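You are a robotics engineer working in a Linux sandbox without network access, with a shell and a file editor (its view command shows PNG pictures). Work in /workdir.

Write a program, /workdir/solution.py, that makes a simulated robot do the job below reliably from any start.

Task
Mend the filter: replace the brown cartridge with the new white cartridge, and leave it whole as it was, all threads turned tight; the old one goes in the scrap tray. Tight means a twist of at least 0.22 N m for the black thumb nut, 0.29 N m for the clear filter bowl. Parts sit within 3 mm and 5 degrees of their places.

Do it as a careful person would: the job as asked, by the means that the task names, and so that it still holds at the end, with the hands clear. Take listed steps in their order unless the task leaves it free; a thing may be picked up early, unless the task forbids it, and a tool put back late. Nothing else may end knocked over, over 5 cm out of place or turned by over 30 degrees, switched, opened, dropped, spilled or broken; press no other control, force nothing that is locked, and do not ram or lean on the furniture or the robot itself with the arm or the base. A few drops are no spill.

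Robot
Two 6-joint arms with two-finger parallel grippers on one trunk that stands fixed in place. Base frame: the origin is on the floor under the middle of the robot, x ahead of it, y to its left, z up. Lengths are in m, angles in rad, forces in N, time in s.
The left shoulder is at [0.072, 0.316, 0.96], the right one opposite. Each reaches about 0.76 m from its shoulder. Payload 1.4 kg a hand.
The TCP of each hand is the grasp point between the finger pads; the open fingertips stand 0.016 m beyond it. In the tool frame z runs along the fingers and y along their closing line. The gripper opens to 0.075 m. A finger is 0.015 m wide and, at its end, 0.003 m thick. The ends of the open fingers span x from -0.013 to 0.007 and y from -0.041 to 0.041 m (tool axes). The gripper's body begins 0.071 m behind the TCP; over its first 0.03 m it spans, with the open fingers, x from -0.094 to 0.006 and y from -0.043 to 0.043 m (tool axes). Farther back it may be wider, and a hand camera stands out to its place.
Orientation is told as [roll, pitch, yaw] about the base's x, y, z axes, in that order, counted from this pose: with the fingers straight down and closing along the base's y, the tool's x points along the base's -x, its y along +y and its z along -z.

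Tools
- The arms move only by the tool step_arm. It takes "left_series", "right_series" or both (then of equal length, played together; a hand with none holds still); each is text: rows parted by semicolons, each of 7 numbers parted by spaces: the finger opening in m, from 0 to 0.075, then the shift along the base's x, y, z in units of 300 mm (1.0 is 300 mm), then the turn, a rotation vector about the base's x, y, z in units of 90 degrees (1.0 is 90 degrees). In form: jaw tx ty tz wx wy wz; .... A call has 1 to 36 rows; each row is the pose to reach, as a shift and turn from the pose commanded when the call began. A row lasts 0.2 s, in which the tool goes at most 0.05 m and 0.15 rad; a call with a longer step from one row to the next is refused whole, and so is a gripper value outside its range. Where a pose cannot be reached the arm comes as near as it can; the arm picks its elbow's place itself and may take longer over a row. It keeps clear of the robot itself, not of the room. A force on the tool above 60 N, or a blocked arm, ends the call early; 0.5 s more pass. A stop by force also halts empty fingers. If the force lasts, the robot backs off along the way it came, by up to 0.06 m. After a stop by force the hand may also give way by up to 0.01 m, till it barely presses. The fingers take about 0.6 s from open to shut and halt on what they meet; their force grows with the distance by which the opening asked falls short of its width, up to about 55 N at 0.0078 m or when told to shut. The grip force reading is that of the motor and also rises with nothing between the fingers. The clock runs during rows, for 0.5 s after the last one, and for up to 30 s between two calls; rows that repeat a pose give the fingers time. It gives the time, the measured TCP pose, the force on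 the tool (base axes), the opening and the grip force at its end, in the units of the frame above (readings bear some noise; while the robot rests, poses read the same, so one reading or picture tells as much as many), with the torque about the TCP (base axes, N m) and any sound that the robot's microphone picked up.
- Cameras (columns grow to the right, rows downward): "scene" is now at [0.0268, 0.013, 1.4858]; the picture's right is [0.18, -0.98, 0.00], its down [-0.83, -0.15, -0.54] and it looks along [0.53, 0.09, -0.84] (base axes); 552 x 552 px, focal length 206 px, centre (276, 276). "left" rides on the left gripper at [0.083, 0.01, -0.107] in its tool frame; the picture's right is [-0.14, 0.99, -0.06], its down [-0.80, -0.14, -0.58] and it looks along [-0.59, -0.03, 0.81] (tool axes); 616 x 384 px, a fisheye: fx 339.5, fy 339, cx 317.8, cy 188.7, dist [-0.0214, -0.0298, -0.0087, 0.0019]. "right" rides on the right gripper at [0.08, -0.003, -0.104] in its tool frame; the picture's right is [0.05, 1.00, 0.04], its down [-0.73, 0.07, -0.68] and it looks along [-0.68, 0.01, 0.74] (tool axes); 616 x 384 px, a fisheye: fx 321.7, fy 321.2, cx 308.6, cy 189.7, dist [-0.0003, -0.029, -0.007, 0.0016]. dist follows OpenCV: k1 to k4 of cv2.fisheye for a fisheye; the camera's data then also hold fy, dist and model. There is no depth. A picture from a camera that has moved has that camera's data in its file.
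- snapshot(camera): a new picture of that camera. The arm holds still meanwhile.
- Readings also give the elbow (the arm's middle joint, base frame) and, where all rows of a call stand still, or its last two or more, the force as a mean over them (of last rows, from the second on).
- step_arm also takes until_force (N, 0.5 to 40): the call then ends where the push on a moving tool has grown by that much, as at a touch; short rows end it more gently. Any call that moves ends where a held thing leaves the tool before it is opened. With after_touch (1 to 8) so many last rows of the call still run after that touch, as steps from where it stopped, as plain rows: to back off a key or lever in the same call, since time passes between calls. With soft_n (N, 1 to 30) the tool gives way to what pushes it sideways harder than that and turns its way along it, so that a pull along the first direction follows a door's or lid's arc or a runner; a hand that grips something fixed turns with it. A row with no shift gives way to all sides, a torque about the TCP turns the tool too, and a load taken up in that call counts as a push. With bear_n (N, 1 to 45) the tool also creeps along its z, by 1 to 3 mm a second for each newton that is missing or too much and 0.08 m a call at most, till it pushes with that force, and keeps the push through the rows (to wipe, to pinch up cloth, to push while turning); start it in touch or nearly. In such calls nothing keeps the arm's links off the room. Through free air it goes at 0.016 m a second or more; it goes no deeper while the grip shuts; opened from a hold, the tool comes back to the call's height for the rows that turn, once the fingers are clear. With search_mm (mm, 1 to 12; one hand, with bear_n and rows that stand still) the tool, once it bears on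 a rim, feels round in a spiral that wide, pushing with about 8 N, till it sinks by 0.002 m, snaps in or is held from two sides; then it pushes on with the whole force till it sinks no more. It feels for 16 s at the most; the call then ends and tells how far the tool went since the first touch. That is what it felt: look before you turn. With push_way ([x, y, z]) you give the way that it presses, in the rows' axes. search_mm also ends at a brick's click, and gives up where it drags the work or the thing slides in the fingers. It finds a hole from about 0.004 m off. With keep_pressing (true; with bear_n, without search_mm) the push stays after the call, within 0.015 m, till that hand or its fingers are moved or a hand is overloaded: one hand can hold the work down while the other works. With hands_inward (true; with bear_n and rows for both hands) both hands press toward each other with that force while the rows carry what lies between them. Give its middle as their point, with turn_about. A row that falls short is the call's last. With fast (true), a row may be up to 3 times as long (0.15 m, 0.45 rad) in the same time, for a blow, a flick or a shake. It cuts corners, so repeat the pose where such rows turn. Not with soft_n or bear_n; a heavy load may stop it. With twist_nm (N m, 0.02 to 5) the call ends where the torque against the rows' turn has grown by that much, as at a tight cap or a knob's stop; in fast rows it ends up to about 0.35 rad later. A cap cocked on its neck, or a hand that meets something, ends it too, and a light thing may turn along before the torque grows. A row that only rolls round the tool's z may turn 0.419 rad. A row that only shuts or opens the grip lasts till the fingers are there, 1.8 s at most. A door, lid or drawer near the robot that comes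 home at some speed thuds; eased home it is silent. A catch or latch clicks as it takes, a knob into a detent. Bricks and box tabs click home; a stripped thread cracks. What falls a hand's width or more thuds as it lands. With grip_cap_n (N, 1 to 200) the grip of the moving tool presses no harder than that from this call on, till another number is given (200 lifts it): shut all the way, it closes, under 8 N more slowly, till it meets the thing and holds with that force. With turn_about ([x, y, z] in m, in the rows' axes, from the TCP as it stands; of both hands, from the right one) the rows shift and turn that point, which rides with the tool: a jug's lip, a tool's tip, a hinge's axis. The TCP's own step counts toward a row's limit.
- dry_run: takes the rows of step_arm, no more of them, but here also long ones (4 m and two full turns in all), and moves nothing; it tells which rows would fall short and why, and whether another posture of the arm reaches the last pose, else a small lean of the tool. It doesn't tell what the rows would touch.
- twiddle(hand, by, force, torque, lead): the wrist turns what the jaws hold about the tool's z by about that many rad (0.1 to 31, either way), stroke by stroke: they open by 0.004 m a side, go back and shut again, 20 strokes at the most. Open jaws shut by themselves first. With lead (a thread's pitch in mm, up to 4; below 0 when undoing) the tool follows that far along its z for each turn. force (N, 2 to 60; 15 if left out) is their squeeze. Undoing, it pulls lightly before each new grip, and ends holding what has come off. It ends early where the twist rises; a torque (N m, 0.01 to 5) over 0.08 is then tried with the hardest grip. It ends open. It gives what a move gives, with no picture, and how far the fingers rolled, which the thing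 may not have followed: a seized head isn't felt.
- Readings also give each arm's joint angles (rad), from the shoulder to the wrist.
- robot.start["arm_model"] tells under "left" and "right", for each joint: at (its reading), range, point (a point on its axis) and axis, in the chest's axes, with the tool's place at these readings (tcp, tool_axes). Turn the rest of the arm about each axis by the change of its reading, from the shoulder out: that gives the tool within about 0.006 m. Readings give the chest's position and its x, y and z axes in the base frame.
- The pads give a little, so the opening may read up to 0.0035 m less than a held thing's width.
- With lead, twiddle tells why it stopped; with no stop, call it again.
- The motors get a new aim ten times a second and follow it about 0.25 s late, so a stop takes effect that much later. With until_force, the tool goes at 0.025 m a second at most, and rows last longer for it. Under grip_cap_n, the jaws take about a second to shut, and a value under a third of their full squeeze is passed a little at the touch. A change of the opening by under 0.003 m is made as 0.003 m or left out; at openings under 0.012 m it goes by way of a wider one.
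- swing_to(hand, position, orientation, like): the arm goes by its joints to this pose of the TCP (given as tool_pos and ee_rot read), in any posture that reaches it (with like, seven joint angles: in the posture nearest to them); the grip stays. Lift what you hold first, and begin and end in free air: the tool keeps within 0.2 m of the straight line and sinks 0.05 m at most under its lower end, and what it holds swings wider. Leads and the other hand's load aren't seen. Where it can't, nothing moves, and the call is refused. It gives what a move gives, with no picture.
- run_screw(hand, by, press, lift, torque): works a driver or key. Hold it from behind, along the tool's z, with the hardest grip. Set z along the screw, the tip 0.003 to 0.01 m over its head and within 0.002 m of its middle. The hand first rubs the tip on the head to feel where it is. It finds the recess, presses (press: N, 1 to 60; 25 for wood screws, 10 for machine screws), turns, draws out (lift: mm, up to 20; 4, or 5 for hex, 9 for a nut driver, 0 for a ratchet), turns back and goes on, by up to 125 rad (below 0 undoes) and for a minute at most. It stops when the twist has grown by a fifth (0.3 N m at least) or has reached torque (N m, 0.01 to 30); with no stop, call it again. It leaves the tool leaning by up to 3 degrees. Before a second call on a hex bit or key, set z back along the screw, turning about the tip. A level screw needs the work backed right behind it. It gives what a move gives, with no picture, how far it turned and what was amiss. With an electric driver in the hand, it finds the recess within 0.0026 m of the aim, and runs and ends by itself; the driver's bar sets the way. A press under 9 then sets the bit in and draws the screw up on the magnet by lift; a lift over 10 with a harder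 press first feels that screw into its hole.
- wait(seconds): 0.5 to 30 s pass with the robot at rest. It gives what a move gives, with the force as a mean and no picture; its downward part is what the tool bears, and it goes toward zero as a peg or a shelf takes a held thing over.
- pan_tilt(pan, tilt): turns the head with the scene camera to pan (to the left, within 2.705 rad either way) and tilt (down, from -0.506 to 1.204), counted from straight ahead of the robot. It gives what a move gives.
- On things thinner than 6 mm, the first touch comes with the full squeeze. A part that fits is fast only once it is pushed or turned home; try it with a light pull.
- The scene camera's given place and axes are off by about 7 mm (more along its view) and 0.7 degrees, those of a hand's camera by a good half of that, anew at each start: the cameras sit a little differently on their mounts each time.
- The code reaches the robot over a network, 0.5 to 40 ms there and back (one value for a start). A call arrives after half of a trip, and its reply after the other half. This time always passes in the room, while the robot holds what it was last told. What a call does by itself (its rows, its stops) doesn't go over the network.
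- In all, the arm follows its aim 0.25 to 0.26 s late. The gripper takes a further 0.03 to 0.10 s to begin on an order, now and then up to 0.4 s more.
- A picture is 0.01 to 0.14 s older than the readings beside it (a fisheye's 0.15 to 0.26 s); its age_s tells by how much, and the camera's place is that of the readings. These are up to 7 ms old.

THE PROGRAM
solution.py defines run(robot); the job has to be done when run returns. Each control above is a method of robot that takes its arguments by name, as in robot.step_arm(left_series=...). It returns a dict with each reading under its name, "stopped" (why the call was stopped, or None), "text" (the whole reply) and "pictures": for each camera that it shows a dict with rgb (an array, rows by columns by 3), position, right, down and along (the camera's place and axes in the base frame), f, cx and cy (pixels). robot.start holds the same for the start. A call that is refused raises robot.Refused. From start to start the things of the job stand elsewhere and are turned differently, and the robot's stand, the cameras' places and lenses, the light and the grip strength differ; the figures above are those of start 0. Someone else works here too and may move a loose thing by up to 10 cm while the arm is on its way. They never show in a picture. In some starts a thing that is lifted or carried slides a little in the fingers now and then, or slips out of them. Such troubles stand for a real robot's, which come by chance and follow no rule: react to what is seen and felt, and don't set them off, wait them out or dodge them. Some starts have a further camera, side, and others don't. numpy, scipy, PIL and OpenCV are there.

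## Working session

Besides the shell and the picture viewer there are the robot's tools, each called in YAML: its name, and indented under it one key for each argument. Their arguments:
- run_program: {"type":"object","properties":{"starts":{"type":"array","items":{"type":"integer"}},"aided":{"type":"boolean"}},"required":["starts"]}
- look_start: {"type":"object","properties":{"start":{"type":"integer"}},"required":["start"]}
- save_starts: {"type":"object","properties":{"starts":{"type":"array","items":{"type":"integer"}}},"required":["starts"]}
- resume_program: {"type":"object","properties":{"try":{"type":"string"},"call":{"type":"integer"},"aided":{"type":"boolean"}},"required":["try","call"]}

Start 0 reads:
t: 0.0
left_tool_pos: [0.1789, 0.5249, 0.9895]
left_ee_rot: [0.005, 0.009, 0.007]
left_contact_force: [-0.6, 0.4, 0.1]
left_torque: [-0.02, 0.0, -0.04]
left_finger_gap: 0.075
left_gripper_force: 0.1
left_joint angles: [-0.939, 0.023, 0.0, 1.766, 1.354, 1.581, -0.932]
left_elbow: [0.075, 0.3211, 1.2241]
right_tool_pos: [0.2698, 0.0192, 0.9921]
right_ee_rot: [0.0, -0.007, 0.018]
right_contact_force: [0.0, -0.7, 0.0]
right_torque: [0.02, -0.01, -0.03]
right_finger_gap: 0.075
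right_gripper_force: 0.1
right_joint angles: [0.902, 0.559, 0.0, 1.056, 1.522, 1.576, 0.885]
right_elbow: [0.1591, -0.174, 1.1838]
chest position: [0.0001, 0.0001, 0.9599]
chest axes: [[1.0, 0.0, 0.0], [0.0, 1.0, 0.0], [0.0, 0.0, 1.0]]
head pan, tilt: [0.176, 1.002]
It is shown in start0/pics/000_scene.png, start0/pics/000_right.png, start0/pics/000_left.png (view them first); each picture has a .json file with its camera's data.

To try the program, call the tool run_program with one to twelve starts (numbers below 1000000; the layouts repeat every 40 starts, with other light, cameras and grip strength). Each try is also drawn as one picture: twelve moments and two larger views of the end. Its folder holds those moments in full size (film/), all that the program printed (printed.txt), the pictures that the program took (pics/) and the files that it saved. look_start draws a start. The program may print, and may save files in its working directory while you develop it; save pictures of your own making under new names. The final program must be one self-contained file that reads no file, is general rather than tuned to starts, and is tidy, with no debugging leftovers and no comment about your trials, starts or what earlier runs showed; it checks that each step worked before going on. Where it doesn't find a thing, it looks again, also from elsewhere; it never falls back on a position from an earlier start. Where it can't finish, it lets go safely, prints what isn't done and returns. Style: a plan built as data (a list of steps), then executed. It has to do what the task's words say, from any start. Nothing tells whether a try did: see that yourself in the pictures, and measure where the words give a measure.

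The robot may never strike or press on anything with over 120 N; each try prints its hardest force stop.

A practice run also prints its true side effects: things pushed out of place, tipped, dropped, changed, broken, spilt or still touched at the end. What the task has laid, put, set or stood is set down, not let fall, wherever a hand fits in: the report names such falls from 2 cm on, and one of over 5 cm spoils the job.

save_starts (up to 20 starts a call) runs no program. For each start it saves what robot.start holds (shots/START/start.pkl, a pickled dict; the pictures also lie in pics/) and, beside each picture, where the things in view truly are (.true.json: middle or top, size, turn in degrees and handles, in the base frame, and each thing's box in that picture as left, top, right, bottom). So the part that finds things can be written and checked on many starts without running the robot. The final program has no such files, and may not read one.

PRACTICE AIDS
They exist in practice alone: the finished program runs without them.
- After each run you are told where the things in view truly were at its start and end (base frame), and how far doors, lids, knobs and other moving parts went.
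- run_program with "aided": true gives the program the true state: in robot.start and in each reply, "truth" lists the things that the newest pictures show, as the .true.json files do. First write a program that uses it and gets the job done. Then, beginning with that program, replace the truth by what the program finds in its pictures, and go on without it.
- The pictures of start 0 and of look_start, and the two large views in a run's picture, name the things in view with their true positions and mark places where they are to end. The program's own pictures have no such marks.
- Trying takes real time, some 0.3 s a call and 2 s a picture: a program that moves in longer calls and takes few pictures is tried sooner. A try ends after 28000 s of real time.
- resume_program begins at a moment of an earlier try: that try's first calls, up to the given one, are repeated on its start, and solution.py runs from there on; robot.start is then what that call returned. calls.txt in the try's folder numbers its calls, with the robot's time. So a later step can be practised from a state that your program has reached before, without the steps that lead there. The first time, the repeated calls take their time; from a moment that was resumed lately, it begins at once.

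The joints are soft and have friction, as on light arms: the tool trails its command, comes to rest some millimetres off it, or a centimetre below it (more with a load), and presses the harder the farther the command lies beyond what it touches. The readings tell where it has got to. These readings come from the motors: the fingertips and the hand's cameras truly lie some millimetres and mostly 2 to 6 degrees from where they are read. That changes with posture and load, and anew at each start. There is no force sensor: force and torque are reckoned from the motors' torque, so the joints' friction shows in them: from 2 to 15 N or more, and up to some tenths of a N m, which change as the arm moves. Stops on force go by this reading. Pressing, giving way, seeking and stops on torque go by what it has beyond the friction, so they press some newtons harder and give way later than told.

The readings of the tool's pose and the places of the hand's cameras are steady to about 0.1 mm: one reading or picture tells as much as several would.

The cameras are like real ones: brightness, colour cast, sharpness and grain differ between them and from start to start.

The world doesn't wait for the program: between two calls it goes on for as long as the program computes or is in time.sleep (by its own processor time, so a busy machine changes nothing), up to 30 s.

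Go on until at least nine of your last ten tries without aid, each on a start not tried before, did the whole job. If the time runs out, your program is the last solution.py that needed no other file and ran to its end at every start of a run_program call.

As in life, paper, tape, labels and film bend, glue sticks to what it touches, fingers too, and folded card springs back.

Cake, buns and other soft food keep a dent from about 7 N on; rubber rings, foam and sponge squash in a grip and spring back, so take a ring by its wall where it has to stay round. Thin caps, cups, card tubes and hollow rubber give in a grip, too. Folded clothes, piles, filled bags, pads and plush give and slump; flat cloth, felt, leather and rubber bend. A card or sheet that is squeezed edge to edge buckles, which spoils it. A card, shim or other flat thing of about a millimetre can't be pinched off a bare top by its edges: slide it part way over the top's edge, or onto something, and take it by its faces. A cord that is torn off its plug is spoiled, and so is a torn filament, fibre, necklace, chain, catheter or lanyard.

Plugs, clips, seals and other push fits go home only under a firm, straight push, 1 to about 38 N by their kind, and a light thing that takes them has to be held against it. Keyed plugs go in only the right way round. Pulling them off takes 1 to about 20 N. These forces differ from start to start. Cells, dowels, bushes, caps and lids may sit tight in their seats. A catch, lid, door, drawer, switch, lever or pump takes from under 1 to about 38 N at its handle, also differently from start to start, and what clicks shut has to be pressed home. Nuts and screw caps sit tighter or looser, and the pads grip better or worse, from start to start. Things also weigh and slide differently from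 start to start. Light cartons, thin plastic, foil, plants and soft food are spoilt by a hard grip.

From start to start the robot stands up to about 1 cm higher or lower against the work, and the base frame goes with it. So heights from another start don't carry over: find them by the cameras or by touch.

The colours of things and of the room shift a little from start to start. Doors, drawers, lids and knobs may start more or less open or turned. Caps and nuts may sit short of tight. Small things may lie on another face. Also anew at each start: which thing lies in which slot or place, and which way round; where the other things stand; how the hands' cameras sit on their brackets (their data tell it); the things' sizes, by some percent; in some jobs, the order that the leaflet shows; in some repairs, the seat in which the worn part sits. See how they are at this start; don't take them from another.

```bash
cd /workdir; ls -laR . | head -50; cat start0/pics/*.json; nproc; free -g; python3 -c "import cv2, numpy, scipy; print(cv2.__version__, numpy.__version__, scipy.__version__)"; python3 --version
```

```text
.:
total 16
drwxr-xr-x  4 agent agent 4096 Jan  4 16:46 .
drwxr-xr-x 22 root  root  4096 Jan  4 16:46 ..
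drwxr-xr-x  2 agent agent 4096 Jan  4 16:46 pics
drwxr-xr-x  3 agent agent 4096 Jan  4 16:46 start0

./pics:
total 8
drwxr-xr-x 2 agent agent 4096 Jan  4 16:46 .
drwxr-xr-x 4 agent agent 4096 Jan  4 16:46 ..

./start0:
total 12
drwxr-xr-x 3 agent agent 4096 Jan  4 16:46 .
drwxr-xr-x 4 agent agent 4096 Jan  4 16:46 ..
drwxr-xr-x 2 agent agent 4096 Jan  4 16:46 pics

./start0/pics:
total 1088
drwxr-xr-x 2 agent agent   4096 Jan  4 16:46 .
drwxr-xr-x 3 agent agent   4096 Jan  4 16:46 ..
-rw-r--r-- 1 agent agent    277 Jan  1  1970 000_left.json
-rw-r--r-- 1 agent agent 309353 Jan  1  1970 000_left.png
-rw-r--r-- 1 agent agent    273 Jan  1  1970 000_right.json
-rw-r--r-- 1 agent agent 311261 Jan  1  1970 000_right.png
-rw-r--r-- 1 agent agent    197 Jan  1  1970 000_scene.json
-rw-r--r-- 1 agent agent 470079 Jan  1  1970 000_scene.png
{"position": [0.0977, 0.5331, 1.0968], "right": [0.1293, 0.9897, 0.0623], "down": [0.8045, -0.1415, 0.5769], "along": [0.5798, -0.0245, -0.8144], "f": 339.5, "cx": 317.8, "cy": 188.7, "fy": 339.0, "dist": [-0.0214, -0.0298, -0.0087, 0.0019], "model": "fisheye", "age_s": 0.188}{"position": [0.188, 0.0149, 1.0956], "right": [-0.0712, 0.9965, -0.043], "down": [0.7271, 0.0814, 0.6817], "along": [0.6828, 0.0173, -0.7304], "f": 321.7, "cx": 308.6, "cy": 189.7, "fy": 321.2, "dist": [-0.0003, -0.029, -0.007, 0.0016], "model": "fisheye", "age_s": 0.181}{"position": [0.0268, 0.013, 1.4858], "right": [0.1755, -0.9845, 0.0], "down": [-0.8294, -0.1479, -0.5388], "along": [0.5304, 0.0946, -0.8424], "f": 205.9, "cx": 276.0, "cy": 276.0, "age_s": 0.043}2
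               total        used        free      shared  buff/cache   available
Mem:               3           0           3           0           0           3
Swap:              0           0           0
4.12.0 2.3.5 1.16.1
Python 3.13.15
```

View /workdir/start0/pics/000_scene.png

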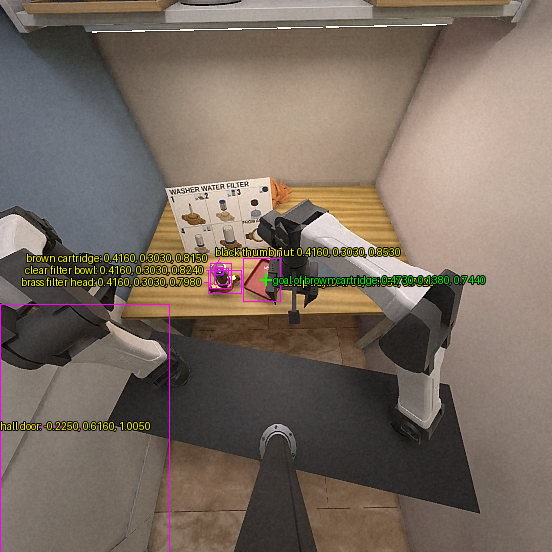

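View /workdir/start0/pics/000_right.png

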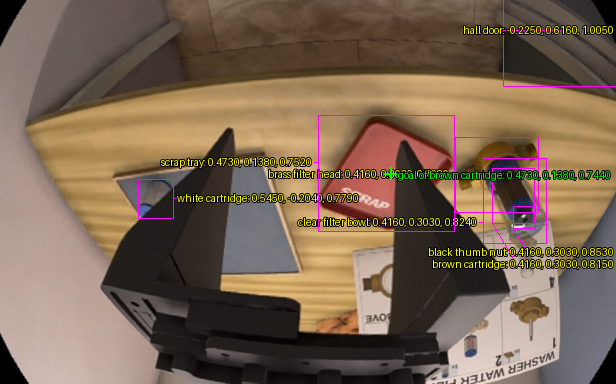

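View /workdir/start0/pics/000_left.png

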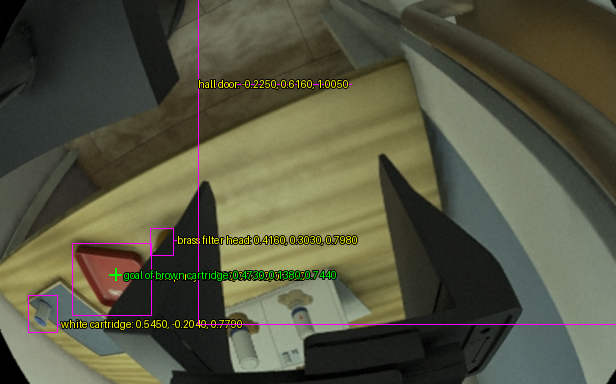

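save_starts:
  starts: [0,1,2,3,4,5,6,7,8,9,10,11,12,13,14,15,16,17,18,19]

```text
shots/0: start.pkl, pics/000_scene.true.json, pics/000_right.true.json, pics/000_left.true.json
shots/1: start.pkl, pics/000_scene.true.json, pics/000_right.true.json, pics/000_left.true.json
shots/2: start.pkl, pics/000_scene.true.json, pics/000_right.true.json, pics/000_left.true.json
shots/3: start.pkl, pics/000_scene.true.json, pics/000_right.true.json, pics/000_left.true.json
shots/4: start.pkl, pics/000_scene.true.json, pics/000_right.true.json, pics/000_left.true.json
shots/5: start.pkl, pics/000_scene.true.json, pics/000_right.true.json, pics/000_left.true.json
shots/6: start.pkl, pics/000_scene.true.json, pics/000_right.true.json, pics/000_left.true.json
shots/7: start.pkl, pics/000_scene.true.json, pics/000_right.true.json, pics/000_left.true.json
shots/8: start.pkl, pics/000_scene.true.json, pics/000_right.true.json, pics/000_left.true.json
shots/9: start.pkl, pics/000_scene.true.json, pics/000_right.true.json, pics/000_left.true.json
shots/10: start.pkl, pics/000_scene.true.json, pics/000_right.true.json, pics/000_left.true.json
shots/11: start.pkl, pics/000_scene.true.json, pics/000_right.true.json, pics/000_left.true.json
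shots/12: start.pkl, pics/000_scene.true.json, pics/000_right.true.json, pics/000_left.true.json
shots/13: start.pkl, pics/000_scene.true.json, pics/000_right.true.json, pics/000_left.true.json
shots/14: start.pkl, pics/000_scene.true.json, pics/000_right.true.json, pics/000_left.true.json
shots/15: start.pkl, pics/000_scene.true.json, pics/000_right.true.json, pics/000_left.true.json
shots/16: start.pkl, pics/000_scene.true.json, pics/000_right.true.json, pics/000_left.true.json
shots/17: start.pkl, pics/000_scene.true.json, pics/000_right.true.json, pics/000_left.true.json
shots/18: start.pkl, pics/000_scene.true.json, pics/000_right.true.json, pics/000_left.true.json
shots/19: start.pkl, pics/000_scene.true.json, pics/000_right.true.json, pics/000_left.true.json
```

```bash
cd /workdir; ls -R shots | head -40; ls pics | head; cat shots/0/pics/*.true.json
```

```text
shots:
0
1
10
11
12
13
14
15
16
17
18
19
2
3
4
5
6
7
8
9

shots/0:
pics
start.pkl

shots/0/pics:
000_left.json
000_left.png
000_left.true.json
000_right.json
000_right.png
000_right.true.json
000_scene.json
000_scene.png
000_scene.true.json

shots/1:
pics
start.pkl
{"time_s": 0.0, "things": [{"name": "brass filter head", "centre": [0.416, 0.303, 0.798], "size": [0.133, 0.073, 0.116], "yaw": -51.0, "tilt": 0, "foot_top_z": [0.74, 0.856], "box": [150, 228, 173, 255]}, {"name": "white cartridge", "centre": [0.545, -0.204, 0.779], "size": [0.039, 0.039, 0.059], "yaw": 4.0, "tilt": 0, "foot_top_z": [0.749, 0.808], "box": [28, 295, 57, 332]}, {"name": "black thumb nut", "centre": [0.416, 0.303, 0.853], "size": [0.028, 0.028, 0.015], "yaw": 0.0, "tilt": 0, "foot_top_z": [0.846, 0.861]}, {"name": "clear filter bowl", "centre": [0.416, 0.303, 0.824], "size": [0.058, 0.058, 0.101], "yaw": -51.0, "tilt": 0, "foot_top_z":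 [0.774, 0.874]}, {"name": "brown cartridge", "centre": [0.416, 0.303, 0.815], "size": [0.039, 0.039, 0.059], "yaw": -51.0, "tilt": 0, "foot_top_z": [0.785, 0.845]}, {"name": "scrap tray", "top": [0.473, 0.138, 0.744], "size": [0.133, 0.161], "yaw": 73.0}, {"name": "scrap tray", "centre": [0.473, 0.138, 0.752], "size": [0.14, 0.167, 0.023], "yaw": 73.0, "tilt": 0, "foot_top_z": [0.74, 0.763], "box": [72, 243, 151, 315]}, {"name": "hall door", "centre": [-0.225, 0.616, 1.005], "handles": [[0.133, 0.62, 0.98], [0.108, 0.749, 0.98]], "moves": "turns", "axis": [0.0, 0.0, -1.0], "pivot": [-0.622, 0.516, 0.0], "now": 0.0, "shut_open": [0.0, 100.0], "box": [198, -157, 662, 324]}]}{"time_s": 0.0, "things": [{"name": "brass filter head", "centre": [0.416, 0.303, 0.798], "size": [0.133, 0.073, 0.116], "yaw": -51.0, "tilt": 0, "foot_top_z": [0.74, 0.856], "box": [455, 137, 538, 212]}, {"name": "white cartridge", "centre": [0.545, -0.204, 0.779], "size": [0.039, 0.039, 0.059], "yaw": 4.0, "tilt": 0, "foot_top_z": [0.749, 0.808], "box": [138, 179, 173, 218]}, {"name": "black thumb nut", "centre": [0.416, 0.303, 0.853], "size": [0.028, 0.028, 0.015], "yaw": 0.0, "tilt": 0, "foot_top_z": [0.846, 0.861], "box": [513, 206, 535, 228]}, {"name": "clear filter bowl", "centre": [0.416, 0.303, 0.824], "size": [0.058, 0.058, 0.101], "yaw": -51.0, "tilt": 0, "foot_top_z": [0.774, 0.874], "box": [483, 158, 546, 243]}, {"name": "brown cartridge", "centre": [0.416, 0.303, 0.815], "size": [0.039, 0.039, 0.059], "yaw": -51.0, "tilt": 0, "foot_top_z": [0.785, 0.845], "box": [492, 168, 534, 223]}, {"name": "scrap tray", "top": [0.473, 0.138, 0.744], "size": [0.133, 0.161], "yaw": 73.0}, {"name": "scrap tray", "centre": [0.473, 0.138, 0.752], "size": [0.14, 0.167, 0.023], "yaw": 73.0, "tilt": 0, "foot_top_z":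 [0.74, 0.763], "box": [318, 115, 454, 231]}, {"name": "hall door", "centre": [-0.225, 0.616, 1.005], "handles": [[0.133, 0.62, 0.98], [0.108, 0.749, 0.98]], "moves": "turns", "axis": [0.0, 0.0, -1.0], "pivot": [-0.622, 0.516, 0.0], "now": 0.0, "shut_open": [0.0, 100.0], "box": [503, -23, 640, 86]}]}{"time_s": 0.0, "things": [{"name": "brass filter head", "centre": [0.416, 0.303, 0.798], "size": [0.133, 0.073, 0.116], "yaw": -51.0, "tilt": 0, "foot_top_z": [0.74, 0.856], "box": [208, 270, 241, 293]}, {"name": "white cartridge", "centre": [0.545, -0.204, 0.779], "size": [0.039, 0.039, 0.059], "yaw": 4.0, "tilt": 0, "foot_top_z": [0.749, 0.808]}, {"name": "black thumb nut", "centre": [0.416, 0.303, 0.853], "size": [0.028, 0.028, 0.015], "yaw": 0.0, "tilt": 0, "foot_top_z": [0.846, 0.861], "box": [215, 267, 223, 274]}, {"name": "clear filter bowl", "centre": [0.416, 0.303, 0.824], "size": [0.058, 0.058, 0.101], "yaw": -51.0, "tilt": 0, "foot_top_z": [0.774, 0.874], "box": [210, 263, 231, 288]}, {"name": "brown cartridge", "centre": [0.416, 0.303, 0.815], "size": [0.039, 0.039, 0.059], "yaw": -51.0, "tilt": 0, "foot_top_z": [0.785, 0.845], "box": [214, 268, 228, 284]}, {"name": "scrap tray", "top": [0.473, 0.138, 0.744], "size": [0.133, 0.161], "yaw": 73.0}, {"name": "scrap tray", "centre": [0.473, 0.138, 0.752], "size": [0.14, 0.167, 0.023], "yaw": 73.0, "tilt": 0, "foot_top_z": [0.74, 0.763], "box": [243, 258, 280, 301]}, {"name": "hall door", "centre": [-0.225, 0.616, 1.005], "handles": [[0.133, 0.62, 0.98], [0.108, 0.749, 0.98]], "moves": "turns", "axis": [0.0, 0.0, -1.0], "pivot": [-0.622, 0.516, 0.0], "now": 0.0, "shut_open": [0.0, 100.0], "box": [0, 304, 169, 552]}]}
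```

save_starts:
  starts: [20,21,22,23,24,25,26,27,28,29,30,31,32,33,34,35,36,37,38,39]

```text
shots/20: start.pkl, pics/000_scene.true.json, pics/000_right.true.json, pics/000_left.true.json
shots/21: start.pkl, pics/000_scene.true.json, pics/000_right.true.json, pics/000_left.true.json
shots/22: start.pkl, pics/000_scene.true.json, pics/000_right.true.json, pics/000_left.true.json
shots/23: start.pkl, pics/000_scene.true.json, pics/000_right.true.json, pics/000_left.true.json
shots/24: start.pkl, pics/000_scene.true.json, pics/000_right.true.json, pics/000_left.true.json
shots/25: start.pkl, pics/000_scene.true.json, pics/000_right.true.json, pics/000_left.true.json
shots/26: start.pkl, pics/000_scene.true.json, pics/000_right.true.json, pics/000_left.true.json
shots/27: start.pkl, pics/000_scene.true.json, pics/000_right.true.json, pics/000_left.true.json
shots/28: start.pkl, pics/000_scene.true.json, pics/000_right.true.json, pics/000_left.true.json
shots/29: start.pkl, pics/000_scene.true.json, pics/000_right.true.json, pics/000_left.true.json
shots/30: start.pkl, pics/000_scene.true.json, pics/000_right.true.json, pics/000_left.true.json
shots/31: start.pkl, pics/000_scene.true.json, pics/000_right.true.json, pics/000_left.true.json
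shots/32: start.pkl, pics/000_scene.true.json, pics/000_right.true.json, pics/000_left.true.json
shots/33: start.pkl, pics/000_scene.true.json, pics/000_right.true.json, pics/000_left.true.json
shots/34: start.pkl, pics/000_scene.true.json, pics/000_right.true.json, pics/000_left.true.json
shots/35: start.pkl, pics/000_scene.true.json, pics/000_right.true.json, pics/000_left.true.json
shots/36: start.pkl, pics/000_scene.true.json, pics/000_right.true.json, pics/000_left.true.json
shots/37: start.pkl, pics/000_scene.true.json, pics/000_right.true.json, pics/000_left.true.json
shots/38: start.pkl, pics/000_scene.true.json, pics/000_right.true.json, pics/000_left.true.json
shots/39: start.pkl, pics/000_scene.true.json, pics/000_right.true.json, pics/000_left.true.json
```

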